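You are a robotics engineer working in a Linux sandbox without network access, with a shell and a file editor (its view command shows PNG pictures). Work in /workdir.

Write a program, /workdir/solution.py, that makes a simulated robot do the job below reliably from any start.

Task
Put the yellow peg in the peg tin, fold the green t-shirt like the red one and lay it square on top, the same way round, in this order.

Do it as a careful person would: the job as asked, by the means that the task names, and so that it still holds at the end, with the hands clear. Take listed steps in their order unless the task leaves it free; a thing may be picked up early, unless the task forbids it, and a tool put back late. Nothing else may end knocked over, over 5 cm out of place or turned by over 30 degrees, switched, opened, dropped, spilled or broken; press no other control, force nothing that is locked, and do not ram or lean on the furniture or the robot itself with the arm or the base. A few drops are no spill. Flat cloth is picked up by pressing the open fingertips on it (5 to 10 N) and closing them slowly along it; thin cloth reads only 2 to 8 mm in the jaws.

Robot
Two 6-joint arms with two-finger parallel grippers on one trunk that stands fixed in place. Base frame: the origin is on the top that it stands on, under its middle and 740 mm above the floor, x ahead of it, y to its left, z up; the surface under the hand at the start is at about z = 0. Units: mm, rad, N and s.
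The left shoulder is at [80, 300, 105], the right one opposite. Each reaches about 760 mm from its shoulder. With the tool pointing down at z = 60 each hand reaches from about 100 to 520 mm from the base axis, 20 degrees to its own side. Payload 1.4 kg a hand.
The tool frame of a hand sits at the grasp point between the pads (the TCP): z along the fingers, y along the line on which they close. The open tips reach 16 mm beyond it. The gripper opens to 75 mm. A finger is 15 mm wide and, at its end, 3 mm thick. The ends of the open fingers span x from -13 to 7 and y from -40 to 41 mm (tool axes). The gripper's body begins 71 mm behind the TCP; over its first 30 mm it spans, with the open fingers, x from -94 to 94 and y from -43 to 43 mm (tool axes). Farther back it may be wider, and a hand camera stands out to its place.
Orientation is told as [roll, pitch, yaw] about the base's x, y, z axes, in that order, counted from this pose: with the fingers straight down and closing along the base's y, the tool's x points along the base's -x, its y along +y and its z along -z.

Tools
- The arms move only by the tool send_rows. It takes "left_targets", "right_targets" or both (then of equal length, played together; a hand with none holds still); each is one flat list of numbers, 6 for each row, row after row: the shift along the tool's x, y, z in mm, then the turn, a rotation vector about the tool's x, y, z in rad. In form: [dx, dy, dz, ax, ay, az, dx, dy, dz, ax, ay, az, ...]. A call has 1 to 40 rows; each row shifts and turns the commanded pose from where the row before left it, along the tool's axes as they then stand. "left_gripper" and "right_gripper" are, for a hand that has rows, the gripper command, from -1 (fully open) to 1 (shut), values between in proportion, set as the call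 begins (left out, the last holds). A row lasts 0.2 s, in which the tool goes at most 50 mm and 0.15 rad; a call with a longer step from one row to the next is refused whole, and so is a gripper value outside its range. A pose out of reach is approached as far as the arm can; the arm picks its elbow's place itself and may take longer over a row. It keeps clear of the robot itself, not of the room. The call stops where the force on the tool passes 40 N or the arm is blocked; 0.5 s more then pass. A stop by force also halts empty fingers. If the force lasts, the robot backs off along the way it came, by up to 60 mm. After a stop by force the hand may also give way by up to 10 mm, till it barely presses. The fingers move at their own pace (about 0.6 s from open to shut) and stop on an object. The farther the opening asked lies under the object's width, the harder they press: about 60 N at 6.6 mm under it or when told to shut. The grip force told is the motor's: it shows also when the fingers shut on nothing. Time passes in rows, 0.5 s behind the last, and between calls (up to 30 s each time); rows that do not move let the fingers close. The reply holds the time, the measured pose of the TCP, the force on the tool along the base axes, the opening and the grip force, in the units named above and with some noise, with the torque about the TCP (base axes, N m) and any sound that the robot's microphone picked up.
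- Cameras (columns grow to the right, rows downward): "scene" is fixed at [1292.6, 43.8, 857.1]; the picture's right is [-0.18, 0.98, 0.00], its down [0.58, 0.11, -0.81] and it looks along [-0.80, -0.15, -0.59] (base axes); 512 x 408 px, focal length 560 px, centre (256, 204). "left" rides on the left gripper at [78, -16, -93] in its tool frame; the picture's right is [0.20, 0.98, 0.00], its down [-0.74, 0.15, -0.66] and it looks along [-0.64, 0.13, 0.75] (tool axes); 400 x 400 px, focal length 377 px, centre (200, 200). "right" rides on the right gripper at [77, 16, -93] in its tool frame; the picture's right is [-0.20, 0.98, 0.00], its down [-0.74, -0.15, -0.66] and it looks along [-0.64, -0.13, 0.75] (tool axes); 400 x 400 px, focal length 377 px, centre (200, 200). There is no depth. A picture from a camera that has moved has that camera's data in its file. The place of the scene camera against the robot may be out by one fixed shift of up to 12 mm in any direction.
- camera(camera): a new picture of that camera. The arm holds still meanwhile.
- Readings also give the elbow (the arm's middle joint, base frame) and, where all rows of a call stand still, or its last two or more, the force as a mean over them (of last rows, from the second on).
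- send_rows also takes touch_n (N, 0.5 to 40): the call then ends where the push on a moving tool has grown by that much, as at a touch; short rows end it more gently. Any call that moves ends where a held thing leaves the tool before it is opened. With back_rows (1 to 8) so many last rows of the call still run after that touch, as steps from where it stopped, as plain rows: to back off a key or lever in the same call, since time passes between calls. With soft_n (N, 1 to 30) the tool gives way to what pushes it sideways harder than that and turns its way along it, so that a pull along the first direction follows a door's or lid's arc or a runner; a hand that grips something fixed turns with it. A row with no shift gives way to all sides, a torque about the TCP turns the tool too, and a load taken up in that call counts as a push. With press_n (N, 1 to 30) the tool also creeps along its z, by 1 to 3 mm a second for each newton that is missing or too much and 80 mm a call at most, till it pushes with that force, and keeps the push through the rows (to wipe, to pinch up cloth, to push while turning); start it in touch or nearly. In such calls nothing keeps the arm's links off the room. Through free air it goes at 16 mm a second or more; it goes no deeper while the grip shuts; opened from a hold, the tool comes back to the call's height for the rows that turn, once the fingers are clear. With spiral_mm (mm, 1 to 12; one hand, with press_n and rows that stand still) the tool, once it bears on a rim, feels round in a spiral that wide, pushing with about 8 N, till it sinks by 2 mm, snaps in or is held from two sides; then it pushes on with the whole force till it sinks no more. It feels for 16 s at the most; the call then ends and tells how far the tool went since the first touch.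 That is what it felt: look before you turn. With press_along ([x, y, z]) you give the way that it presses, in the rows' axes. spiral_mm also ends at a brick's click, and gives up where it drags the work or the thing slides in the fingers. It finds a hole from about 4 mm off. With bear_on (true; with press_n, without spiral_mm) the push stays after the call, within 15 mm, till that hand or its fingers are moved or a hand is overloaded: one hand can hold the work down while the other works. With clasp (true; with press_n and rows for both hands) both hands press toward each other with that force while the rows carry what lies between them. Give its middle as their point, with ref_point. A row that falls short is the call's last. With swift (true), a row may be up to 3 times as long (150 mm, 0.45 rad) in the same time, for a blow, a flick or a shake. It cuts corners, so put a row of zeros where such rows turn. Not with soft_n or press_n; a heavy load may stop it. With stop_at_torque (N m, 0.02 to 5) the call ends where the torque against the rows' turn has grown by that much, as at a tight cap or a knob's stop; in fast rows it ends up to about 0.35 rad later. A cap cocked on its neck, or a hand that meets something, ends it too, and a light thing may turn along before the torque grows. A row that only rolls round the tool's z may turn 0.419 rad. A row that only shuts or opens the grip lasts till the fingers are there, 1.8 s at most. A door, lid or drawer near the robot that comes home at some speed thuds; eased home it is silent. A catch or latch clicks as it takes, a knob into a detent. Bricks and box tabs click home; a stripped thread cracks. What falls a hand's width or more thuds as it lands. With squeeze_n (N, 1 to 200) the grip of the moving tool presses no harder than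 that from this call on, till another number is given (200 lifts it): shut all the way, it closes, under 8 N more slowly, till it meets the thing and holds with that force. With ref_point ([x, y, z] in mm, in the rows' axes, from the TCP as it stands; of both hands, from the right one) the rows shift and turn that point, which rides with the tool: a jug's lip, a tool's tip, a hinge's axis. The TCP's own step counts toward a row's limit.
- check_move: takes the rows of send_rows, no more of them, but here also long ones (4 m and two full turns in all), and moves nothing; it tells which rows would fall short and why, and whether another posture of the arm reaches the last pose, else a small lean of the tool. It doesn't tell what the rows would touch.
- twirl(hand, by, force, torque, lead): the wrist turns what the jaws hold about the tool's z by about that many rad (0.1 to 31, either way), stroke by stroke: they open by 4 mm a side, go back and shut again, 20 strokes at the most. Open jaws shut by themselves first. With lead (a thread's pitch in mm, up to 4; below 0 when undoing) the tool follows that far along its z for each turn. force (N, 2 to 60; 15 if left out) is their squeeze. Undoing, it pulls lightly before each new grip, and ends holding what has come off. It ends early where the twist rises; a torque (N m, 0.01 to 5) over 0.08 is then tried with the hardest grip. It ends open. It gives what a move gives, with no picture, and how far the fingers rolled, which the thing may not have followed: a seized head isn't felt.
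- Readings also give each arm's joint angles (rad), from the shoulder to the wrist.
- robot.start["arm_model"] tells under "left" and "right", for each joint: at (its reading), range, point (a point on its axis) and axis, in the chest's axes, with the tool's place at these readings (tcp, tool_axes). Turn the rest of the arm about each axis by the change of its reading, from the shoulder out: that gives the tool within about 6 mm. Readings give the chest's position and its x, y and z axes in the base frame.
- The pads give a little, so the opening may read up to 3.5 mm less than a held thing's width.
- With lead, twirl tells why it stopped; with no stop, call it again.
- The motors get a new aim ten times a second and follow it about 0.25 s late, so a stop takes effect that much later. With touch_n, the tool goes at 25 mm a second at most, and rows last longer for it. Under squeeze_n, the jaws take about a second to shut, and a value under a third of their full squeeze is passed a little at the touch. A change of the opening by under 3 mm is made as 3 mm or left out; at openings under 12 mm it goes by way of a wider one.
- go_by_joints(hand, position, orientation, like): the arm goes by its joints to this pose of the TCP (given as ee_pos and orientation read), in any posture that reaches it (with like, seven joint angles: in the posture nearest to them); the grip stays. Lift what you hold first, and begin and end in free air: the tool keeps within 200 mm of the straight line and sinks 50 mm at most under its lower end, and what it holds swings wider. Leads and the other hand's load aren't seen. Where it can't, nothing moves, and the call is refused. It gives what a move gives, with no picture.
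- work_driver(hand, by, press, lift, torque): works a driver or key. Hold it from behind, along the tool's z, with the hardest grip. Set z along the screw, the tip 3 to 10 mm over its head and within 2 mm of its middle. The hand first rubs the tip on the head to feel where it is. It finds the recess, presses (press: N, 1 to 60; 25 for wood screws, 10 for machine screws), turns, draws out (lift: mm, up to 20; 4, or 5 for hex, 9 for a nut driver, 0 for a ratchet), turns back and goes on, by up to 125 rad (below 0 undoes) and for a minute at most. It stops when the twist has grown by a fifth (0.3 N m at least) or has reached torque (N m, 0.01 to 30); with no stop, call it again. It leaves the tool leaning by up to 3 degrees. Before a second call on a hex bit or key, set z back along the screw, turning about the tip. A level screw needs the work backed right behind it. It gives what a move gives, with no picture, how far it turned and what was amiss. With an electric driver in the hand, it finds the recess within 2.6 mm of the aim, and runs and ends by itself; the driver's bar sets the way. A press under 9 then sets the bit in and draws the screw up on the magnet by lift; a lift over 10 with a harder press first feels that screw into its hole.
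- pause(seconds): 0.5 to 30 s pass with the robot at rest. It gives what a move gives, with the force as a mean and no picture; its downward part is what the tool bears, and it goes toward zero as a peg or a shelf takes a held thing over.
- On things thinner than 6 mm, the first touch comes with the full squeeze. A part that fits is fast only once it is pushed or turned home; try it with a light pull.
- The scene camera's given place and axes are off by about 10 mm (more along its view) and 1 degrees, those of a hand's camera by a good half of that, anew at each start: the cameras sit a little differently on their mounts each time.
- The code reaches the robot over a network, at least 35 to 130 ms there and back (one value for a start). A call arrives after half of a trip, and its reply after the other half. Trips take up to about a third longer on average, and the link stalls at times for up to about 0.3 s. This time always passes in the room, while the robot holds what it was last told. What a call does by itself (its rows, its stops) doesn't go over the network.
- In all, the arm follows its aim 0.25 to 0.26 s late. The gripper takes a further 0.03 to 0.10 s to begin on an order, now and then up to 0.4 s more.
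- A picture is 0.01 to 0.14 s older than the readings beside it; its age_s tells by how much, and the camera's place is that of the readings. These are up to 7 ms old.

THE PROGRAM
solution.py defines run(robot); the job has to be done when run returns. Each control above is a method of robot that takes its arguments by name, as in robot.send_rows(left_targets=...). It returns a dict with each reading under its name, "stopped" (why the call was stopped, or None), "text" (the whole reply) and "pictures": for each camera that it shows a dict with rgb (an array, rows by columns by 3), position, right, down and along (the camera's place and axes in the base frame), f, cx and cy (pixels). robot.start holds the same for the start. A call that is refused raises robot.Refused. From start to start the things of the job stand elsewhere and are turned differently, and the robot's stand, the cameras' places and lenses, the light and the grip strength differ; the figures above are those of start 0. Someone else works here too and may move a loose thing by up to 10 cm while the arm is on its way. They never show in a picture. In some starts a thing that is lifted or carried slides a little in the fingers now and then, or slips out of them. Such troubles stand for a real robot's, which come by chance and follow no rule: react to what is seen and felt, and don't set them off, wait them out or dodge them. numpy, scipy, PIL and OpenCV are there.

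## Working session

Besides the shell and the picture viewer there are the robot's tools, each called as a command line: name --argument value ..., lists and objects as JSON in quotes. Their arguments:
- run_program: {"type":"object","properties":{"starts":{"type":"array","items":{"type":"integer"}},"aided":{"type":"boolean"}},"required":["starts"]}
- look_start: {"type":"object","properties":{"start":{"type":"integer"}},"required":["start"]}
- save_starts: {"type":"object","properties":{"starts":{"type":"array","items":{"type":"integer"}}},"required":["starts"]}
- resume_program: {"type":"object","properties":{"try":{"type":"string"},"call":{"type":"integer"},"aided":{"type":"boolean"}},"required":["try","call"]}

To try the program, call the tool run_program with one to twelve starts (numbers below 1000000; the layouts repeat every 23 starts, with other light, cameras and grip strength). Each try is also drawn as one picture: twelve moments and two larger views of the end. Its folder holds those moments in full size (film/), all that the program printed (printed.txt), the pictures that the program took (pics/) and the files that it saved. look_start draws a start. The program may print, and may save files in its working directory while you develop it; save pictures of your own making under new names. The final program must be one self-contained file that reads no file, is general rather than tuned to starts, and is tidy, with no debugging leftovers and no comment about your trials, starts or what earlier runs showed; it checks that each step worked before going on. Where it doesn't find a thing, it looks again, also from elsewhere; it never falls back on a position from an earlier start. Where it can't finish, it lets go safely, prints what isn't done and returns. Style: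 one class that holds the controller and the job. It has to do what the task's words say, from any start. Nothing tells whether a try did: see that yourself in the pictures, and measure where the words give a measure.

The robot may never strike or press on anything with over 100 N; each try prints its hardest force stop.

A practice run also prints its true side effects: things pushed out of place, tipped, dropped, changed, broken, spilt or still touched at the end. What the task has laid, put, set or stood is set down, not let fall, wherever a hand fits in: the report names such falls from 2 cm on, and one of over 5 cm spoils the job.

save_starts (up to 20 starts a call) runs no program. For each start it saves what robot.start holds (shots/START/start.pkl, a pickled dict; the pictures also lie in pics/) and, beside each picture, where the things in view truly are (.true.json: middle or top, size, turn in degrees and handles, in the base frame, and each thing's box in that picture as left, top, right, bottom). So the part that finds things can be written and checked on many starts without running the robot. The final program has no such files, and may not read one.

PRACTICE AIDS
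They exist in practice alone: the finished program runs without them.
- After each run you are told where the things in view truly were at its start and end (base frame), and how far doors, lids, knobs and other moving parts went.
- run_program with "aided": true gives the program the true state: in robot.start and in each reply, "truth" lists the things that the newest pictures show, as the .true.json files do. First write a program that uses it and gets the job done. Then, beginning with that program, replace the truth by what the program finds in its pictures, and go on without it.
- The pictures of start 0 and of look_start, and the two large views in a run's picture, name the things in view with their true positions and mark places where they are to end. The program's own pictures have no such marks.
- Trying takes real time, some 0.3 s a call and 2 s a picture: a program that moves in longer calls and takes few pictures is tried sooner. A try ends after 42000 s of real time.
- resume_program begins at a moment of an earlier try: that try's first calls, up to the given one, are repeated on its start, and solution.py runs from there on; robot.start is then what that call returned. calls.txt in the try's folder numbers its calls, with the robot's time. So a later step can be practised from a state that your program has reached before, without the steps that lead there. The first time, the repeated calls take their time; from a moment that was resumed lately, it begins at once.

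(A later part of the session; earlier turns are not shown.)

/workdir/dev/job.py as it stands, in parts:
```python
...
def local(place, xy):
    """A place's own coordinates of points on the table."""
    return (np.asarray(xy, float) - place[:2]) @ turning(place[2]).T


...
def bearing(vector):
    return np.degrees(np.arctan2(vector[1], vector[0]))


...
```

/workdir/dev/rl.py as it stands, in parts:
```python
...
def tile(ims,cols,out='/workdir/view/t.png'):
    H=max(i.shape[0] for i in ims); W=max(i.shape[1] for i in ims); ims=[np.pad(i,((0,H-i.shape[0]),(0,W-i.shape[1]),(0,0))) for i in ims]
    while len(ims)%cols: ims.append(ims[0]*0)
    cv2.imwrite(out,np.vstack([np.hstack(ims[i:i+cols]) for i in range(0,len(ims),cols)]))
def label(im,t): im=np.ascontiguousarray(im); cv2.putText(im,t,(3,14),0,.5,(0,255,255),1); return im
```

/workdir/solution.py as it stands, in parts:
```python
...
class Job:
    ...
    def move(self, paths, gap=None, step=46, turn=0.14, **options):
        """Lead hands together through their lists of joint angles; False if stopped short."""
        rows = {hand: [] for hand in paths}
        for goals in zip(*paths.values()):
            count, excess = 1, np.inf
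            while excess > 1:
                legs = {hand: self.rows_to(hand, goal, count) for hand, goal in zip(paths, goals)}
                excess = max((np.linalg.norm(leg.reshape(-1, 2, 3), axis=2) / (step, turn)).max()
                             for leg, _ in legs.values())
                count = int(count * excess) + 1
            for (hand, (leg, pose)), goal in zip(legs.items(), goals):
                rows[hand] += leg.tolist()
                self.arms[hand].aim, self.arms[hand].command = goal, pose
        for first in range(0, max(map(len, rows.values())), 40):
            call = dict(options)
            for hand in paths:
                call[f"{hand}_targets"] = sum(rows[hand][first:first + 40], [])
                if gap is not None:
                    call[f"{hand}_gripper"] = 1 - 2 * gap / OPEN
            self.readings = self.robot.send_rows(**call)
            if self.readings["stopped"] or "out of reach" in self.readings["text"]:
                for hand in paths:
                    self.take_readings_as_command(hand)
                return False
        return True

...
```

run_program --starts '[706,707,708,709,710,711,712,713,714,715,716,717]'

```text
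start 706: the program ran to its end; ended at 322 s after 137 calls; force stops 0; side effects: none; picture: runs/060_start706/film.png
truly, at the start (base frame, mm): yellow peg middle [473.0, -204.0, 8.0], turned -53.0 degrees; camp tin top [317.0, -258.0, 4.0], turned 102.0 degrees; green t-shirt middle [346.0, 147.0, 2.0], its own corners (two of the hem, then the upper outer ends) [[578.0, 313.0, 2.0], [577.0, -20.0, 2.0], [230.0, -105.0, 3.0], [232.0, 400.0, 3.0]], the middle of its top edge [143.0, 148.0, 2.0], 100% lying open; dolly peg middle [330.0, -294.0, 12.0], turned -168.0 degrees; peg tin middle [317.0, -258.0, 18.0], turned 102.0 degrees; folded red t-shirt middle [453.0, 532.0, 31.0], turned 118.0 degrees; folded blue t-shirt middle [450.0, 543.0, 10.0], turned 115.0 degrees
truly, at the end (base frame, mm): yellow peg middle [318.0, -235.0, 12.0], turned 11.0 degrees; camp tin top [317.0, -258.0, 4.0], turned 102.0 degrees; green t-shirt middle [456.0, 534.0, 54.0], its own corners (two of the hem, then the upper outer ends) [[384.0, 461.0, 48.0], [362.0, 533.0, 43.0], [465.0, 471.0, 58.0], [395.0, 547.0, 56.0]], the middle of its top edge [369.0, 480.0, 47.0], 26% lying open; lamp battery middle [270.0, -570.0, 141.0], turned 94.0 degrees; dolly peg middle [330.0, -294.0, 12.0], turned -168.0 degrees; dolly peg middle [315.0, -278.0, 12.0], turned 12.0 degrees; peg tin middle [317.0, -258.0, 18.0], turned 102.0 degrees; folded red t-shirt middle [452.0, 532.0, 31.0], turned 118.0 degrees; folded blue t-shirt middle [450.0, 543.0, 10.0], turned 115.0 degrees
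The peg is in the tin and the green shirt lies folded on the red one.

start 707: the program ran to its end; ended at 376 s after 150 calls; force stops 0; side effects: none; picture: runs/060_start707/film.png
truly, at the start (base frame, mm): yellow peg middle [515.0, -236.0, 8.0], turned 60.0 degrees; camp tin top [469.0, -116.0, 4.0], turned 96.0 degrees; green t-shirt middle [355.0, 179.0, 2.0], its own corners (two of the hem, then the upper outer ends) [[591.0, 340.0, 2.0], [582.0, 7.0, 2.0], [233.0, -70.0, 3.0], [247.0, 434.0, 3.0]], the middle of its top edge [152.0, 184.0, 2.0], 100% lying open; dolly peg middle [477.0, -153.0, 12.0], turned -174.0 degrees; dolly peg middle [463.0, -135.0, 12.0], turned 6.0 degrees; peg tin middle [469.0, -116.0, 18.0], turned 96.0 degrees; battery charger middle [440.0, -580.0, 150.0], turned -90.0 degrees; kitchen scale tare button middle [65.0, -494.0, 139.0], slid to -0.0 (shut 0.0, open 2.0); kitchen scale middle [120.0, -580.0, 129.0], turned 180.0 degrees
truly, at the end (base frame, mm): yellow peg middle [466.0, -89.0, 12.0], turned 6.0 degrees; camp tin top [469.0, -116.0, 4.0], turned 96.0 degrees; green t-shirt middle [333.0, 556.0, 55.0], its own corners (two of the hem, then the upper outer ends) [[245.0, 497.0, 49.0], [231.0, 579.0, 47.0], [329.0, 514.0, 55.0], [306.0, 610.0, 53.0]], the middle of its top edge [225.0, 537.0, 44.0], 25% lying open; lamp battery middle [270.0, -520.0, 141.0], turned 94.0 degrees; lamp battery middle [270.0, -600.0, 141.0], turned 97.0 degrees; kitchen scale middle [120.0, -580.0, 129.0], turned 180.0 degrees; battery charger middle [440.0, -580.0, 150.0], turned -90.0 degrees; folded red t-shirt middle [321.0, 568.0, 31.0], turned 96.0 degrees
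truly, parts that move: kitchen scale tare button slides from 0 (shut) to 2 (open) mm: -0 at the start, -0 to -0 on the way, -0 at the end
The peg is in the tin and the green shirt lies folded on the red one.

start 708: the program ran to its end; ended at 312 s after 133 calls; force stops 0; side effects: none; picture: runs/060_start708/film.png
truly, at the start (base frame, mm): yellow peg middle [427.0, -303.0, 8.0], turned -94.0 degrees; camp tin top [312.0, -202.0, 4.0], turned 112.0 degrees; green t-shirt middle [355.0, 145.0, 2.0], its own corners (two of the hem, then the upper outer ends) [[573.0, 328.0, 2.0], [598.0, -4.0, 2.0], [262.0, -114.0, 2.0], [221.0, 388.0, 3.0]], the middle of its top edge [153.0, 129.0, 2.0], 100% lying open; dolly peg middle [331.0, -235.0, 12.0], turned -158.0 degrees; dolly peg middle [313.0, -222.0, 12.0], turned 22.0 degrees; peg tin middle [312.0, -202.0, 18.0], turned 112.0 degrees; lamp battery middle [270.0, -520.0, 141.0], turned 94.0 degrees; folded red t-shirt middle [449.0, 556.0, 31.0], turned 60.0 degrees; battery charger middle [440.0, -580.0, 150.0], turned -90.0 degrees; folded blue t-shirt middle [456.0, 558.0, 10.0], turned 57.0 degrees; battery charger power button middle [482.0, -628.0, 183.0], slid to -0.0 (shut 0.0, open 3.0); kitchen scale middle [120.0, -580.0, 129.0], turned 180.0 degrees
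truly, at the end (base frame, mm): yellow peg middle [308.0, -182.0, 12.0], turned -157.0 degrees; camp tin top [312.0, -202.0, 4.0], turned 112.0 degrees; green t-shirt middle [457.0, 556.0, 53.0], its own corners (two of the hem, then the upper outer ends) [[350.0, 570.0, 49.0], [401.0, 649.0, 49.0], [418.0, 529.0, 54.0], [445.0, 616.0, 51.0]], the middle of its top edge [368.0, 615.0, 48.0], 28% lying open; lamp battery middle [270.0, -520.0, 141.0], turned 94.0 degrees; lamp battery middle [270.0, -600.0, 141.0], turned 97.0 degrees; kitchen scale middle [120.0, -580.0, 129.0], turned 180.0 degrees; battery charger middle [440.0, -580.0, 150.0], turned -90.0 degrees; battery charger power button middle [482.0, -628.0, 183.0], slid to -0.0 (shut 0.0, open 3.0); dolly peg middle [331.0, -235.0, 12.0], turned -158.0 degrees; dolly peg middle [313.0, -222.0, 12.0], turned 22.0 degrees; peg tin middle [312.0, -202.0, 18.0], turned 112.0 degrees; folded red t-shirt middle [448.0, 556.0, 31.0], turned 60.0 degrees; folded blue t-shirt middle [456.0, 558.0, 10.0], turned 57.0 degrees
truly, parts that move: battery charger power button slides from 0 (shut) to 3 (open) mm: -0 at the start, -0 to -0 on the way, -0 at the end
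The peg is in the tin and the green shirt lies folded on the red one.

start 709: the program ran to its end; ended at 322 s after 133 calls; force stops 0; side effects: none; picture: runs/060_start709/film.png
truly, at the start (base frame, mm): yellow peg middle [509.0, -238.0, 8.0], turned 66.0 degrees; camp tin top [352.0, -314.0, 4.0], turned 55.0 degrees; green t-shirt middle [321.0, 61.0, 2.0], its own corners (two of the hem, then the upper outer ends) [[538.0, 246.0, 2.0], [565.0, -85.0, 2.0], [227.0, -199.0, 3.0], [186.0, 304.0, 3.0]], the middle of its top edge [119.0, 45.0, 2.0], 100% lying open; peg tin middle [352.0, -314.0, 18.0], turned 55.0 degrees; dolly peg middle [336.0, -326.0, 12.0], turned -35.0 degrees; dolly peg middle [335.0, -348.0, 12.0], turned 145.0 degrees; folded red t-shirt middle [486.0, 396.0, 31.0], turned 94.0 degrees; folded blue t-shirt middle [484.0, 403.0, 10.0], turned 91.0 degrees; lamp battery middle [270.0, -620.0, 141.0], turned 94.0 degrees; battery charger middle [440.0, -680.0, 150.0], turned -90.0 degrees; battery charger power button middle [482.0, -728.0, 183.0], slid to -0.0 (shut 0.0, open 3.0)
truly, at the end (base frame, mm): yellow peg middle [368.0, -296.0, 12.0], turned -33.0 degrees; camp tin top [352.0, -314.0, 4.0], turned 55.0 degrees; green t-shirt middle [487.0, 393.0, 53.0], its own corners (two of the hem, then the upper outer ends) [[380.0, 372.0, 49.0], [394.0, 444.0, 48.0], [472.0, 361.0, 54.0], [461.0, 442.0, 60.0]], the middle of its top edge [392.0, 395.0, 48.0], 25% lying open; lamp battery middle [270.0, -620.0, 141.0], turned 94.0 degrees; dolly peg middle [335.0, -348.0, 12.0], turned 145.0 degrees; dolly peg middle [336.0, -326.0, 12.0], turned -35.0 degrees; peg tin middle [352.0, -314.0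, 18.0], turned 55.0 degrees; kitchen scale tare button middle [65.0, -594.0, 139.0], slid to -0.0 (shut 0.0, open 2.0); lamp battery middle [270.0, -700.0, 141.0], turned 97.0 degrees; folded red t-shirt middle [486.0, 396.0, 31.0], turned 94.0 degrees; kitchen scale middle [120.0, -680.0, 129.0], turned 180.0 degrees; battery charger middle [440.0, -680.0, 150.0], turned -90.0 degrees; folded blue t-shirt middle [484.0, 403.0, 10.0], turned 91.0 degrees; battery charger power button middle [482.0, -728.0, 183.0], slid to -0.0 (shut 0.0, open 3.0)
truly, parts that move: battery charger power button slides from 0 (shut) to 3 (open) mm: -0 at the start, -0 to -0 on the way, -0 at the end; kitchen scale tare button slides from 0 (shut) to 2 (open) mm: -0 at the start, -0 to -0 on the way, -0 at the end
The peg is in the tin and the green shirt lies folded on the red one.

start 710: the program ran to its end; ended at 404 s after 156 calls; force stops 0; side effects: none; picture: runs/060_start710/film.png
truly, at the start (base frame, mm): yellow peg middle [550.0, -78.0, 8.0], turned 119.0 degrees; camp tin top [404.0, -212.0, 4.0], turned 94.0 degrees; green t-shirt middle [325.0, 166.0, 2.0], its own corners (two of the hem, then the upper outer ends) [[563.0, 323.0, 2.0], [549.0, -10.0, 2.0], [199.0, -81.0, 3.0], [221.0, 423.0, 3.0]], the middle of its top edge [122.0, 175.0, 2.0], 100% lying open; dolly peg middle [412.0, -250.0, 12.0], turned -176.0 degrees; dolly peg middle [398.0, -231.0, 12.0], turned 4.0 degrees; peg tin middle [404.0, -212.0, 18.0], turned 94.0 degrees; lamp battery middle [270.0, -520.0, 141.0], turned 94.0 degrees; kitchen scale middle [120.0, -580.0, 129.0], turned 180.0 degrees
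truly, at the end (base frame, mm): yellow peg middle [405.0, -186.0, 12.0], turned -174.0 degrees; camp tin top [404.0, -212.0, 4.0], turned 94.0 degrees; green t-shirt middle [389.0, 560.0, 55.0], its own corners (two of the hem, then the upper outer ends) [[287.0, 522.0, 49.0], [296.0, 623.0, 45.0], [376.0, 514.0, 59.0], [376.0, 587.0, 46.0]], the middle of its top edge [286.0, 548.0, 52.0], 25% lying open; lamp battery middle [270.0, -520.0, 141.0], turned 94.0 degrees; lamp battery middle [270.0, -600.0, 141.0], turned 97.0 degrees; kitchen scale tare button middle [65.0, -494.0, 139.0], slid to -0.0 (shut 0.0, open 2.0); kitchen scale middle [120.0, -580.0, 129.0], turned 180.0 degrees; battery charger middle [440.0, -580.0, 150.0], turned -90.0 degrees; folded red t-shirt middle [381.0, 565.0, 31.0], turned 91.0 degrees; dolly peg middle [398.0, -231.0, 12.0], turned 4.0 degrees; dolly peg middle [412.0, -250.0, 12.0], turned -176.0 degrees; peg tin middle [404.0, -212.0, 18.0], turned 94.0 degrees
truly, parts that move: kitchen scale tare button slides from 0 (shut) to 2 (open) mm: -0 at the start, -0 to -0 on the way, -0 at the end
The peg is in the tin and the green shirt lies folded on the red one.

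start 711: the program ran to its end; ended at 340 s after 139 calls; force stops 0; side effects: none; picture: runs/060_start711/film.png
truly, at the start (base frame, mm): yellow peg middle [565.0, -92.0, 8.0], turned -67.0 degrees; camp tin top [395.0, -203.0, 4.0], turned 111.0 degrees; green t-shirt middle [329.0, 167.0, 2.0], its own corners (two of the hem, then the upper outer ends) [[573.0, 315.0, 2.0], [547.0, -17.0, 2.0], [195.0, -75.0, 3.0], [234.0, 428.0, 3.0]], the middle of its top edge [127.0, 183.0, 2.0], 100% lying open; dolly peg middle [413.0, -237.0, 12.0], turned -159.0 degrees; dolly peg middle [395.0, -224.0, 12.0], turned 21.0 degrees; peg tin middle [395.0, -203.0, 18.0], turned 111.0 degrees; lamp battery middle [270.0, -520.0, 141.0], turned 94.0 degrees; kitchen scale tare button middle [65.0, -494.0, 139.0], slid to -0.0 (shut 0.0, open 2.0); kitchen scale middle [120.0, -580.0, 129.0], turned 180.0 degrees
truly, at the end (base frame, mm): yellow peg middle [389.0, -187.0, 12.0], turned -159.0 degrees; camp tin top [395.0, -203.0, 4.0], turned 111.0 degrees; green t-shirt middle [321.0, 530.0, 54.0], its own corners (two of the hem, then the upper outer ends) [[216.0, 501.0, 49.0], [244.0, 598.0, 43.0], [290.0, 479.0, 55.0], [289.0, 576.0, 54.0]], the middle of its top edge [214.0, 531.0, 45.0], 26% lying open; lamp battery middle [270.0, -520.0, 141.0], turned 94.0 degrees; lamp battery middle [270.0, -600.0, 141.0], turned 97.0 degrees; kitchen scale tare button middle [65.0, -494.0, 139.0], slid to -0.0 (shut 0.0, open 2.0); kitchen scale middle [120.0, -580.0, 129.0], turned 180.0 degrees; battery charger middle [440.0, -580.0, 150.0], turned -90.0 degrees; folded red t-shirt middle [323.0, 544.0, 31.0], turned 88.0 degrees; dolly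 peg middle [395.0, -224.0, 12.0], turned 21.0 degrees; dolly peg middle [413.0, -237.0, 12.0], turned -159.0 degrees; peg tin middle [395.0, -203.0, 18.0], turned 111.0 degrees
truly, parts that move: kitchen scale tare button slides from 0 (shut) to 2 (open) mm: -0 at the start, -0 to -0 on the way, -0 at the end
The peg is in the tin and the green shirt lies folded on the red one.

start 712: the program ran to its end; ended at 283 s after 114 calls; force stops 0; side effects: none; picture: runs/060_start712/film.png
truly, at the start (base frame, mm): yellow peg middle [464.0, -291.0, 8.0], turned -58.0 degrees; camp tin top [262.0, -186.0, 4.0], turned 66.0 degrees; green t-shirt middle [338.0, 168.0, 2.0], its own corners (two of the hem, then the upper outer ends) [[582.0, 315.0, 2.0], [555.0, -17.0, 2.0], [203.0, -75.0, 3.0], [244.0, 428.0, 3.0]], the middle of its top edge [136.0, 184.0, 2.0], 100% lying open; dolly peg middle [251.0, -223.0, 12.0], turned 156.0 degrees; peg tin middle [262.0, -186.0, 18.0], turned 66.0 degrees; dolly peg middle [248.0, -201.0, 12.0], turned -24.0 degrees; folded red t-shirt middle [467.0, 524.0, 31.0], turned 98.0 degrees; lamp battery middle [270.0, -520.0, 141.0], turned 94.0 degrees; folded blue t-shirt middle [465.0, 528.0, 10.0], turned 95.0 degrees; battery charger middle [440.0, -580.0, 150.0], turned -90.0 degrees; kitchen scale middle [120.0, -580.0, 129.0], turned 180.0 degrees
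truly, at the end (base frame, mm): yellow peg middle [268.0, -167.0, 12.0], turned -25.0 degrees; camp tin top [262.0, -186.0, 4.0], turned 66.0 degrees; green t-shirt middle [341.0, 69.0, 7.0], its own corners (two of the hem, then the upper outer ends) [[567.0, 86.0, 7.0], [558.0, 24.0, 6.0], [226.0, 94.0, 17.0], [224.0, 12.0, 27.0]], the middle of its top edge [152.0, 99.0, 2.0], 49% lying open; lamp battery middle [270.0, -520.0, 141.0], turned 94.0 degrees; lamp battery middle [270.0, -600.0, 141.0], turned 97.0 degrees; kitchen scale middle [120.0, -580.0, 129.0], turned 180.0 degrees; battery charger middle [440.0, -580.0, 150.0], turned -90.0 degrees; dolly peg middle [251.0, -223.0, 12.0], turned 156.0 degrees; dolly peg middle [248.0, -201.0, 12.0], turned -24.0 degrees; folded red t-shirt middle [467.0, 524.0, 31.0], turned 98.0 degrees; peg tin middle [262.0, -186.0, 18.0], turned 66.0 degrees; folded blue t-shirt middle [465.0, 528.0, 10.0], turned 95.0 degrees; wind-up lantern crank middle [432.0, -800.0, 339.0], turned to 0.0 degrees (shut 0.0, open 360.0)
truly, parts that move: wind-up lantern crank turns from 0 (shut) to 360 (open) degrees: 0 at the start, 0 to 0 on the way, 0 at the end
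Stopped: the shoulders can't be carried to the hem. Not done: folding the shirt across, turning the shirt, lining the shirt up with the pile, laying the shirt on the pile, squaring the shirt on the pile.

start 713: the program ran to its end; ended at 308 s after 131 calls; force stops 0; side effects: none; picture: runs/060_start713/film.png
truly, at the start (base frame, mm): yellow peg middle [463.0, -185.0, 8.0], turned -22.0 degrees; camp tin top [386.0, -327.0, 4.0], turned 112.0 degrees; green t-shirt middle [419.0, 60.0, 2.0], its own corners (two of the hem, then the upper outer ends) [[650.0, 227.0, 2.0], [650.0, -106.0, 2.0], [304.0, -192.0, 3.0], [304.0, 312.0, 3.0]], the middle of its top edge [216.0, 60.0, 2.0], 100% lying open; peg tin middle [386.0, -327.0, 18.0], turned 112.0 degrees; dolly peg middle [387.0, -348.0, 12.0], turned 22.0 degrees; dolly peg middle [405.0, -361.0, 12.0], turned -158.0 degrees; folded red t-shirt middle [502.0, 479.0, 31.0], turned 98.0 degrees; folded blue t-shirt middle [500.0, 482.0, 10.0], turned 96.0 degrees; lamp battery middle [320.0, -620.0, 141.0], turned 94.0 degrees; kitchen scale middle [170.0, -680.0, 129.0], turned 180.0 degrees
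truly, at the end (base frame, mm): yellow peg middle [380.0, -310.0, 12.0], turned 23.0 degrees; camp tin top [386.0, -327.0, 4.0], turned 112.0 degrees; green t-shirt middle [496.0, 468.0, 54.0], its own corners (two of the hem, then the upper outer ends) [[392.0, 422.0, 56.0], [390.0, 492.0, 48.0], [489.0, 413.0, 55.0], [460.0, 516.0, 51.0]], the middle of its top edge [398.0, 460.0, 58.0], 26% lying open; lamp battery middle [320.0, -620.0, 141.0], turned 94.0 degrees; dolly peg middle [387.0, -348.0, 12.0], turned 22.0 degrees; peg tin middle [386.0, -327.0, 18.0], turned 112.0 degrees; dolly peg middle [405.0, -361.0, 12.0], turned -158.0 degrees; kitchen scale middle [170.0, -680.0, 129.0], turned 180.0 degrees; folded red t-shirt middle [502.0, 479.0, 31.0], turned 98.0 degrees; folded blue t-shirt middle [500.0, 482.0, 10.0], turned 96.0 degrees
The peg is in the tin and the green shirt lies folded on the red one.

start 714: the program ran to its end; ended at 348 s after 146 calls; force stops 0; side effects: none; picture: runs/060_start714/film.png
truly, at the start (base frame, mm): yellow peg middle [559.0, -326.0, 8.0], turned -97.0 degrees; camp tin top [369.0, -279.0, 4.0], turned 101.0 degrees; green t-shirt middle [328.0, 71.0, 2.0], its own corners (two of the hem, then the upper outer ends) [[566.0, 228.0, 2.0], [552.0, -105.0, 2.0], [203.0, -176.0, 3.0], [224.0, 328.0, 3.0]], the middle of its top edge [125.0, 80.0, 2.0], 100% lying open; dolly peg middle [381.0, -316.0, 12.0], turned -169.0 degrees; dolly peg middle [365.0, -299.0, 12.0], turned 11.0 degrees; peg tin middle [369.0, -279.0, 18.0], turned 101.0 degrees; folded red t-shirt middle [439.0, 394.0, 31.0], turned 89.0 degrees; folded blue t-shirt middle [440.0, 404.0, 10.0], turned 86.0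 degrees; lamp battery middle [220.0, -620.0, 141.0], turned 94.0 degrees; battery charger middle [390.0, -680.0, 150.0], turned -90.0 degrees
truly, at the end (base frame, mm): yellow peg middle [372.0, -261.0, 12.0], turned -169.0 degrees; camp tin top [369.0, -279.0, 4.0], turned 101.0 degrees; green t-shirt middle [433.0, 385.0, 54.0], its own corners (two of the hem, then the upper outer ends) [[324.0, 349.0, 49.0], [335.0, 441.0, 45.0], [414.0, 342.0, 55.0], [393.0, 424.0, 53.0]], the middle of its top edge [332.0, 383.0, 60.0], 26% lying open; lamp battery middle [220.0, -620.0, 141.0], turned 94.0 degrees; dolly peg middle [365.0, -299.0, 12.0], turned 11.0 degrees; dolly peg middle [381.0, -316.0, 12.0], turned -169.0 degrees; folded red t-shirt middle [439.0, 394.0, 31.0], turned 89.0 degrees; peg tin middle [369.0, -279.0, 18.0], turned 101.0 degrees; battery charger middle [390.0, -680.0, 150.0], turned -90.0 degrees; folded blue t-shirt middle [440.0, 404.0, 10.0], turned 86.0 degrees
The peg is in the tin and the green shirt lies folded on the red one.

start 715: the program ran to its end; ended at 379 s after 152 calls; force stops 0; side effects: none; picture: runs/060_start715/film.png
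truly, at the start (base frame, mm): yellow peg middle [523.0, -414.0, 8.0], turned -25.0 degrees; camp tin top [428.0, -303.0, 4.0], turned 96.0 degrees; green t-shirt middle [337.0, 27.0, 2.0], its own corners (two of the hem, then the upper outer ends) [[569.0, 192.0, 2.0], [568.0, -141.0, 2.0], [221.0, -225.0, 3.0], [223.0, 280.0, 3.0]], the middle of its top edge [134.0, 28.0, 2.0], 100% lying open; lamp battery middle [270.0, -670.0, 141.0], turned 94.0 degrees; kitchen scale tare button middle [65.0, -644.0, 139.0], slid to -0.0 (shut 0.0, open 2.0); folded red t-shirt middle [320.0, 418.0, 31.0], turned 96.0 degrees; folded blue t-shirt middle [318.0, 422.0, 10.0], turned 94.0 degrees; kitchen scale middle [120.0, -730.0, 129.0], turned 180.0 degrees; dolly peg middle [423.0, -322.0, 12.0], turned 6.0 degrees; dolly peg middle [437.0, -340.0, 12.0], turned -174.0 degrees; peg tin middle [428.0, -303.0, 18.0], turned 96.0 degrees
truly, at the end (base frame, mm): yellow peg middle [425.0, -283.0, 12.0], turned 6.0 degrees; camp tin top [428.0, -303.0, 4.0], turned 96.0 degrees; green t-shirt middle [321.0, 412.0, 54.0], its own corners (two of the hem, then the upper outer ends) [[228.0, 351.0, 49.0], [217.0, 445.0, 48.0], [304.0, 373.0, 56.0], [294.0, 465.0, 51.0]], the middle of its top edge [216.0, 400.0, 50.0], 26% lying open; lamp battery middle [270.0, -670.0, 141.0], turned 94.0 degrees; dolly peg middle [423.0, -322.0, 12.0], turned 6.0 degrees; dolly peg middle [437.0, -340.0, 12.0], turned -174.0 degrees; peg tin middle [428.0, -303.0, 18.0], turned 96.0 degrees; kitchen scale tare button middle [65.0, -644.0, 139.0], slid to -0.0 (shut 0.0, open 2.0); kitchen scale middle [120.0, -730.0, 129.0], turned 180.0 degrees
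truly, parts that move: kitchen scale tare button slides from 0 (shut) to 2 (open) mm: -0 at the start, -0 to -0 on the way, -0 at the end
The peg is in the tin and the green shirt lies folded on the red one.

start 716: the program ran to its end; ended at 358 s after 144 calls; force stops 0; side effects: none; picture: runs/060_start716/film.png
truly, at the start (base frame, mm): yellow peg middle [563.0, -205.0, 8.0], turned -58.0 degrees; camp tin top [492.0, -324.0, 4.0], turned 95.0 degrees; green t-shirt middle [296.0, 48.0, 2.0], its own corners (two of the hem, then the upper outer ends) [[532.0, 208.0, 2.0], [523.0, -125.0, 2.0], [174.0, -201.0, 3.0], [189.0, 303.0, 2.0]], the middle of its top edge [93.0, 54.0, 2.0], 100% lying open; dolly peg middle [487.0, -343.0, 12.0], turned 5.0 degrees; peg tin middle [492.0, -324.0, 18.0], turned 95.0 degrees; dolly peg middle [501.0, -361.0, 12.0], turned -175.0 degrees; folded red t-shirt middle [444.0, 461.0, 31.0], turned 104.0 degrees; folded blue t-shirt middle [442.0, 463.0, 10.0], turned 102.0 degrees; lamp battery middle [270.0, -620.0, 141.0], turned 94.0 degrees; battery charger middle [440.0, -680.0, 150.0], turned -90.0 degrees; battery charger power button middle [482.0, -728.0, 183.0], slid to -0.0 (shut 0.0, open 3.0)
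truly, at the end (base frame, mm): yellow peg middle [486.0, -306.0, 12.0], turned 6.0 degrees; camp tin top [492.0, -324.0, 4.0], turned 95.0 degrees; green t-shirt middle [447.0, 461.0, 54.0], its own corners (two of the hem, then the upper outer ends) [[355.0, 396.0, 49.0], [343.0, 469.0, 49.0], [437.0, 410.0, 55.0], [409.0, 493.0, 55.0]], the middle of its top edge [351.0, 436.0, 60.0], 26% lying open; lamp battery middle [270.0, -620.0, 141.0], turned 94.0 degrees; folded red t-shirt middle [444.0, 461.0, 31.0], turned 104.0 degrees; lamp battery middle [270.0, -700.0, 141.0], turned 97.0 degrees; folded blue t-shirt middle [442.0, 463.0, 10.0], turned 102.0 degrees; kitchen scale middle [120.0, -680.0, 129.0], turned 180.0 degrees; battery charger middle [440.0, -680.0, 150.0], turned -90.0 degrees; dolly peg middle [487.0, -343.0, 12.0], turned 5.0 degrees; dolly peg middle [501.0, -361.0, 12.0], turned -175.0 degrees; peg tin middle [492.0, -324.0, 18.0], turned 95.0 degrees; battery charger power button middle [482.0, -728.0, 183.0], slid to -0.0 (shut 0.0, open 3.0)
truly, parts that move: battery charger power button slides from 0 (shut) to 3 (open) mm: -0 at the start, -0 to -0 on the way, -0 at the end
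The peg is in the tin and the green shirt lies folded on the red one.

start 717: the program ran to its end; ended at 367 s after 156 calls; force stops 0; side effects: none; picture: runs/060_start717/film.png
truly, at the start (base frame, mm): yellow peg middle [503.0, -175.0, 8.0], turned -135.0 degrees; camp tin top [326.0, -231.0, 4.0], turned 99.0 degrees; green t-shirt middle [357.0, 184.0, 2.0], its own corners (two of the hem, then the upper outer ends) [[599.0, 336.0, 2.0], [577.0, 3.0, 2.0], [226.0, -60.0, 3.0], [259.0, 444.0, 3.0]], the middle of its top edge [155.0, 197.0, 2.0], 100% lying open; dolly peg middle [337.0, -268.0, 12.0], turned -171.0 degrees; dolly peg middle [322.0, -251.0, 12.0], turned 9.0 degrees; peg tin middle [326.0, -231.0, 18.0], turned 99.0 degrees
truly, at the end (base frame, mm): yellow peg middle [324.0, -208.0, 12.0], turned -171.0 degrees; camp tin top [326.0, -231.0, 4.0], turned 99.0 degrees; green t-shirt middle [472.0, 584.0, 53.0], its own corners (two of the hem, then the upper outer ends) [[396.0, 490.0, 51.0], [361.0, 570.0, 48.0], [480.0, 525.0, 55.0], [420.0, 602.0, 51.0]], the middle of its top edge [378.0, 549.0, 55.0], 27% lying open; lamp battery middle [270.0, -520.0, 141.0], turned 94.0 degrees; battery charger middle [440.0, -580.0, 150.0], turned -90.0 degrees; dolly peg middle [337.0, -268.0, 12.0], turned -171.0 degrees; dolly peg middle [322.0, -251.0, 12.0], turned 9.0 degrees; peg tin middle [326.0, -231.0, 18.0], turned 99.0 degrees; folded red t-shirt middle [460.0, 587.0, 31.0], turned 124.0 degrees; folded blue t-shirt middle [458.0, 598.0, 10.0], turned 122.0 degrees
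The peg is in the tin and the green shirt lies folded on the red one.
```

```bash
cd /workdir; cmp solution.py dev/job_060.py && echo same; sed -n '58,120p' runs/060_start712/calls.txt | tr '\n' ';' | sed 's/ send_rows//g; s/ s / /g'; echo; ls runs/060_start712/pics/*.png | sed 's/.*\///' | tr '\n' ' '
```

```text
same
58 147.2 s;59 153.4 s;60 155.5 s;61 157.3 s;62 158.7 s;63 162.6 s;64 169.4 s;65 169.5 camera;66 175.9 s;67 177.9 s;68 179.7 s;69 180.7 s;70 182.1 s;71 187.6 s;72 187.7 camera;73 194.2 s;74 194.4 camera;75 196.1 s;76 198.8 s;77 199.0 camera;78 200.2 s;79 201.6 s;80 202.8 s;81 204.2 s;82 206.9 s;83 212.3 s;84 212.4 camera;85 219.0 s;86 219.1 camera;87 221.0 s;88 223.6 s;89 223.7 camera;90 224.9 s;91 226.4 s;92 227.6 s;93 229.0 s;94 231.7 s;95 237.2 s;96 237.3 camera;97 243.7 s;98 245.7 s;99 247.5 s;100 248.5 s;101 249.9 s;102 255.7 s;103 255.8 camera;104 262.4 s;105 262.5 camera;106 263.8 s;107 265.2 s;108 266.4 s;109 267.8 s;110 268.6 s;111 274.7 s;112 274.8 camera;113 282.3 s;114 283.1 s;
000_left.png 000_right.png 000_scene.png 005_right.png 008_right.png 011_right.png 014_right.png 016_right.png 021_left.png 024_left.png 026_left.png 029_left.png 033_right.png 036_right.png 038_right.png 046_right.png 054_right.png 058_right.png 061_right.png 073_left.png 075_left.png 087_left.png 095_left.png 098_left.png 101_right.png 109_left.png 112_left.png 115_right.png 123_left.png 131_left.png 134_left.png 141_left.png 
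```

View /workdir/runs/060_start712/film.png

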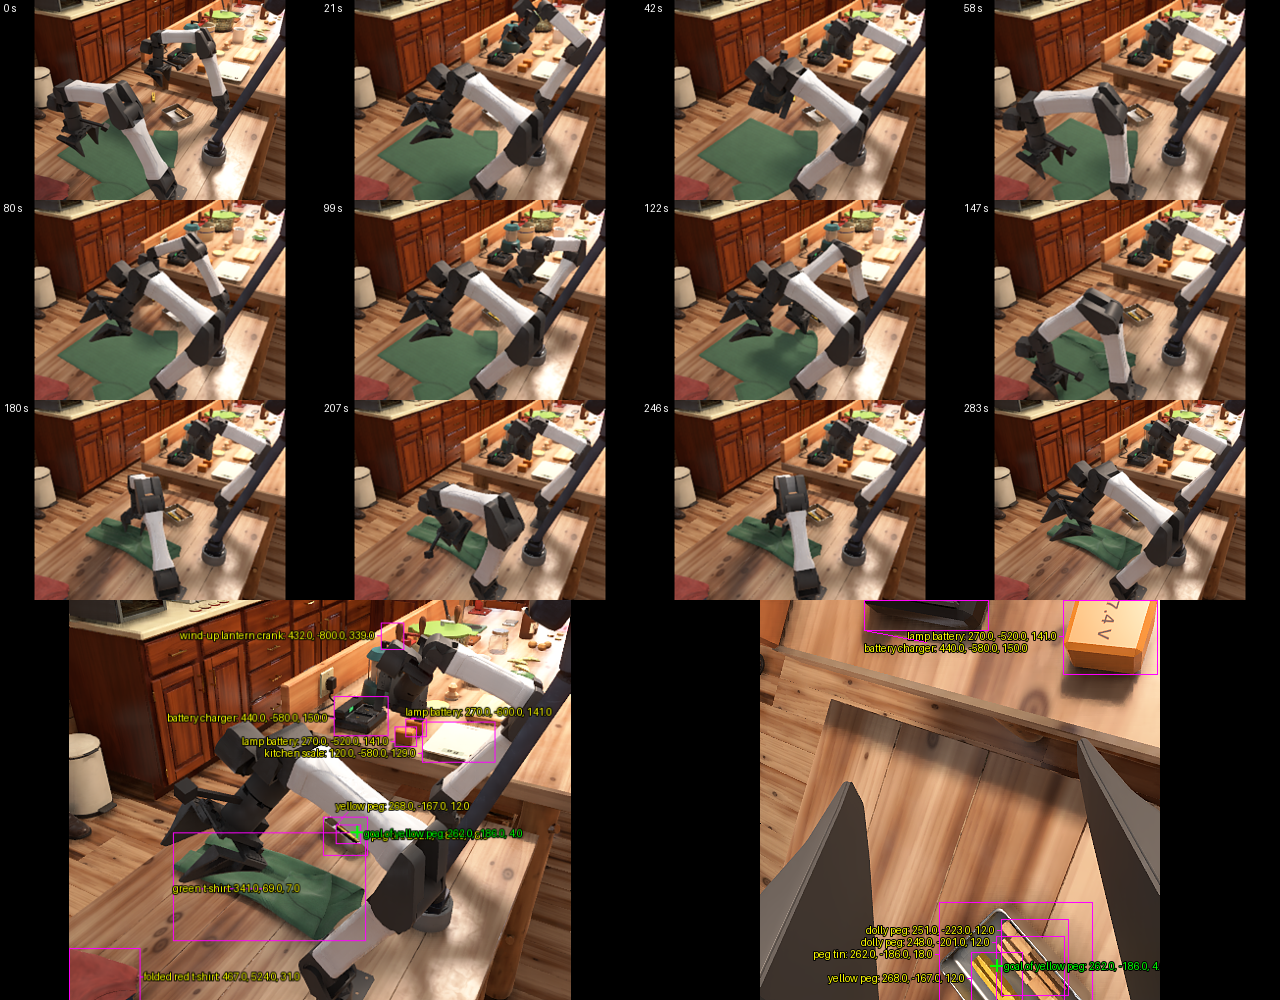

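```bash
cd /workdir/dev; python3 - <<'E'
from rl import *
d='/workdir/runs/060_start712/pics/'
ims=[label(cv2.imread(d+n+'.png'),n) for n in ('058_right','061_right','073_left','075_left','087_left','095_left','098_left','101_right','112_left','115_right','131_left','134_left')]
tile(ims,4)
E
```

```text
(no output)
```

View /workdir/view/t.png

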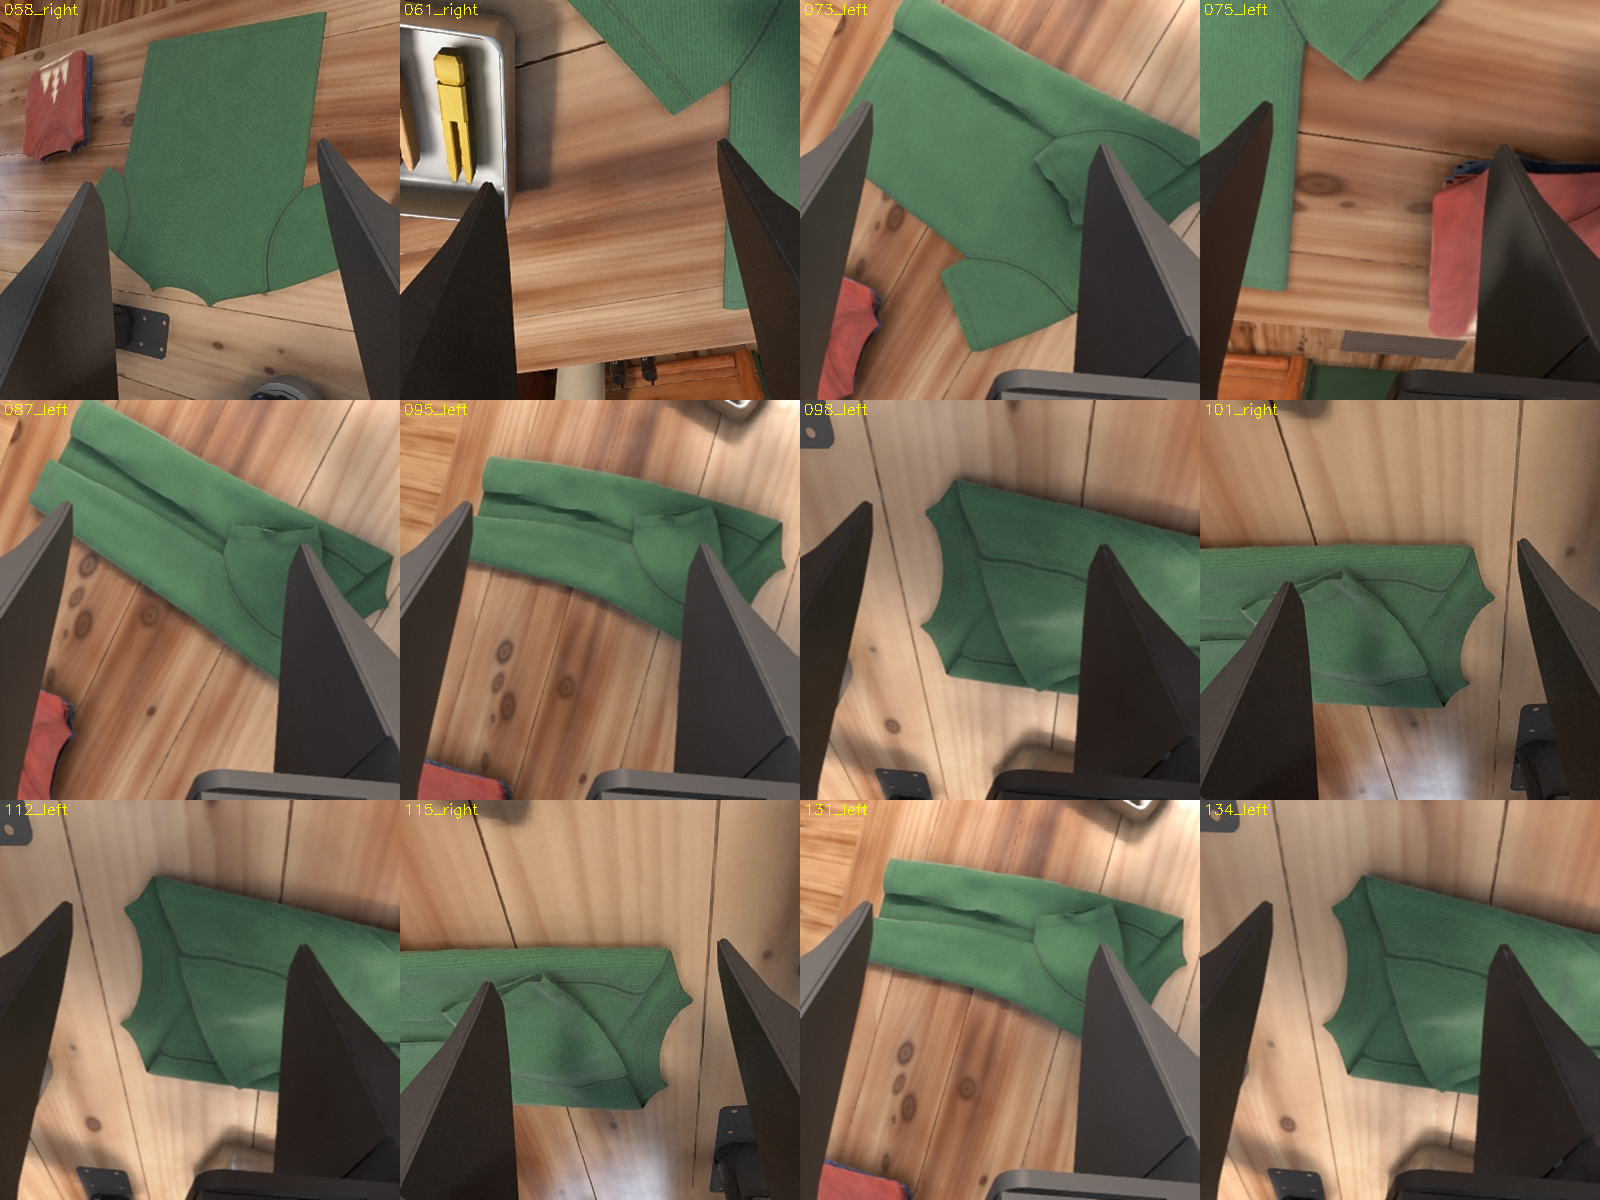

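```bash
cd /workdir; cat > dev/bend.py <<'E'
import sys,re,numpy as np
sys.path.insert(0,'/workdir/dev'); import job as J
R=[]
for f in sys.argv[1:]:
    try: T=open(f+'/out.txt').read()
    except OSError: continue
    if '===== folding the shirt across' not in T: continue
    A=T[:T.index('===== folding the shirt across')]; B=T[len(A):]; B=B[:B.index('===== turn')] if '===== turn' in B else B
    arr=lambda s:np.array([float(x) for x in s.split()])
    c0=re.findall(r'find the folded shirt pic \d+ \[([^\]]*)\]',A); N=re.findall(r'neck (\w+) \[([^\]]*)\] \[([^\]]*)\]',B)
    if not c0 or len(N)<2: print(f,'?',B.count('None')); continue
    pre=B[:B.index('neck left')]; c=re.findall(r'find the folded shirt pic \d+ \[([^\]]*)\]',pre); c0=arr(c0[-1]); c1=arr(c[-1]) if c else c0
    tr=re.findall(r'TRUTH (\[[^\]]*\]) (\[\[.*\]\]) (\[[^\]]*\])',A+pre)
    if not tr: continue
    neck,cor,mid=map(lambda s:np.array(eval(s)),tr[-1]); hem=cor[:2,:2].mean(0); ch=np.r_[neck[:2],J.bearing(hem-neck[:2])]
    row=[int(f.split('start')[-1]),pre.count('stroke left')//3,*(c1-c0)[:2],J.local(ch,mid[:2])[1],*arr(N[0][2])[1:],*arr(N[1][2])[1:],J.local(c1,neck[:2])[1],J.local(c1,hem)[1]]
    R.append(row)
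R=np.array(R); np.set_printoptions(suppress=True,precision=0,linewidth=150); print('start strokes dx dy sag | L dy dh | R dy dh | neck_v hem_v'); print(R[np.argsort(R[:,3])]); 
E
python3 dev/bend.py runs/04[89]_start* runs/05[1346]_start*
```

```text
runs/054_start659 ? 3
start strokes dx dy sag | L dy dh | R dy dh | neck_v hem_v
[[ 602.    1.   14. -128.   -4.   10.   -4.   14.   -3.   11.   11.]
 [ 671.    1.   14. -118.   -1.   -4.   -2.    0.   -2.   -1.    7.]
 [ 579.    1.   10. -116.   -6.    7.   -5.    6.   -4.    9.    4.]
 [ 641.    1.   44. -109.   -5.    3.   -3.    5.   -3.    4.    7.]
 [ 657.    1.   39. -108.   -2.   -0.   -4.   -1.   -4.   -1.    6.]
 [ 642.    1.   39. -108.   -4.    2.   -4.    2.   -4.    3.    8.]
 [ 661.    1.    5. -107.  -12.   16.   -7.   18.   -5.   19.    5.]
 [ 665.    1.   34. -107.   -6.    1.   -4.    4.   -4.    2.   10.]
 [ 597.    1.   23. -104.   -7.    5.   -5.    9.   -6.    7.    7.]
 [ 664.    1.   37. -102.   -6.    2.   -3.    5.   -4.    4.    9.]
 [ 588.    1.   30. -101.   -3.   -1.   -4.   -1.   -3.   -2.    7.]
 [ 611.    1.   35. -101.  -10.   10.   -3.   11.   -2.    8.   14.]
 [ 638.    1.   10.  -99.  -12.   15.   -5.   21.   -5.   18.   12.]
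 [ 666.    1.   28.  -99.   -7.    0.   -3.    4.   -4.    3.   15.]
 [ 651.    1.   27.  -97.   -3.   -7.   -3.   -1.   -3.   -2.    8.]
 [ 583.    1.  -11.  -96.   -6.   11.   -6.   17.   -6.   16.    2.]
 [ 643.    1.   30.  -95.   -9.    7.   -4.   11.   -3.    7.    9.]
 [ 652.    1.  -27.  -94.   -6.   11.   -7.   23.   -6.   19.   -1.]
 [ 606.    1.  -13.  -91.   -7.   10.   -4.   13.   -4.   11.    5.]
 [ 675.    1.  -18.  -90.   -3.   11.   -5.   19.   -4.   16.   -6.]
 [ 591.    1.   15.  -86.   -7.    6.   -4.   14.   -4.    9.    9.]
 [ 607.    1.   35.  -86.   -1.   -3.   -4.   -0.   -4.   -1.    9.]
 [ 608.    1.    6.  -85.   -4.    5.   -6.   14.   -5.    7.    4.]
 [ 590.    1.   41.  -85.   -8.    4.   -4.    3.   -4.    2.    8.]
 [ 613.    1.   36.  -85.   -7.   -1.   -4.    3.   -4.    0.    8.]
 [ 674.    1.   16.  -85.   -0.    3.   -4.    7.   -3.    7.   -8.]
 [ 593.    1.   10.  -83.   -6.    5.   -6.    5.   -6.    8.    9.]
 [ 628.    1.   23.  -82.   -4.    5.   -2.    8.   -3.    7.    2.]
 [ 614.    1.   15.  -81.   -0.   -4.   -2.   -0.   -4.   -2.    4.]
 [ 660.    1.   24.  -81.   -6.   -1.   -3.    4.   -4.    2.   10.]
 [ 585.    1.   13.  -80.   -8.   10.   -4.   17.   -4.   11.   12.]
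 [ 677.    1.    8.  -79.   -5.   18.   -7.   24.   -6.   21.   -1.]
 [ 662.    1.   21.  -77.   -9.    7.   -3.   10.   -3.   14.   12.]
 [ 616.    1.    9.  -76.   -8.    8.   -4.   11.   -4.   14.   11.]
 [ 654.    1.    4.  -76.   -3.    8.   -5.   14.   -5.   10.    3.]
 [ 676.    1.   30.  -73.   -5.    8.   -3.   11.   -3.   10.    4.]
 [ 672.    1.    1.  -73.   -3.  -10.   -3.   -4.   -4.   -9.    6.]
 [ 659.    1.   42.  -70.   -5.    6.   -3.   10.   -3.    8.    4.]
 [ 626.    1.   -4.  -69.   -5.    8.   -6.    8.   -6.    7.   -3.]
 [ 584.    1.   36.  -66.  -10.   14.   -4.    8.   -3.   11.   11.]
 [ 663.    1.   35.  -17.   -2.    6.   -1.    9.   -2.    8.   -9.]
 [ 622.    1.   33.  -16.    2.    7.   -3.   10.   -3.    9.  -16.]
 [ 617.    1.   43.  -10.    8.   -0.   -3.    4.   -1.    4.  -16.]
 [ 691.    1.   27.   -9.    3.   -0.   -2.    8.   -1.    6.  -15.]
 [ 690.    2.  -46.   -8.    7.   -5.   -2.   -4.   -1.   -6.  -16.]
 [ 594.    1.   40.   -8.   -0.   12.   -4.   13.   -2.   12.  -17.]
 [ 598.    1.  -51.   -8.    2.   -1.   -3.    1.   -3.   -0.   -8.]
 [ 633.    1.    9.   -6.    3.    8.   -3.   15.   -3.   11.  -15.]
 [ 656.    2.   11.   -3.    2.   -0.   -0.    6.   -1.    5.   -7.]
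 [ 640.    1.   27.   -0.   -2.    8.   -1.   11.   -1.   11.  -11.]
 [ 589.    1.  -61.    0.    2.   11.   -2.   10.   -2.   10.  -14.]
 [ 624.    2.   66.    2.    4.   -3.   -2.   -1.   -2.   -3.  -16.]
 [ 658.    1.  -61.    3.    7.   -3.   -2.   -1.   -2.   -3.  -17.]
 [ 600.    1.   15.    4.    3.   -7.    0.   -7.    0.   -6.   -2.]
 [ 693.    1.   69.    5.    1.    1.   -3.    3.   -2.    1.   -8.]
 [ 632.    1.    4.    5.    3.   -0.    0.    7.    0.   -0.   -9.]
 [ 647.    1.   56.    5.    5.  -10.   -1.   -6.   -1.   -8.   -6.]
 [ 612.    1.  -72.    5.   -2.    8.   -0.    9.   -0.    9.   -5.]
 [ 670.    2.   58.    5.    6.   -6.   -2.   -7.   -1.   -7.   -8.]
 [ 577.    2.   17.    7.    6.    0.   -1.    1.   -1.   -1.  -14.]
 [ 678.    1.    5.   11.    2.    4.   -1.   10.    0.    2.  -13.]
 [ 627.    1.  -90.   11.   10.   -3.    0.    0.   -0.   -3.  -18.]
 [ 673.    1.  -94.   12.    5.   -2.   -1.    5.   -1.   -0.  -11.]]
```

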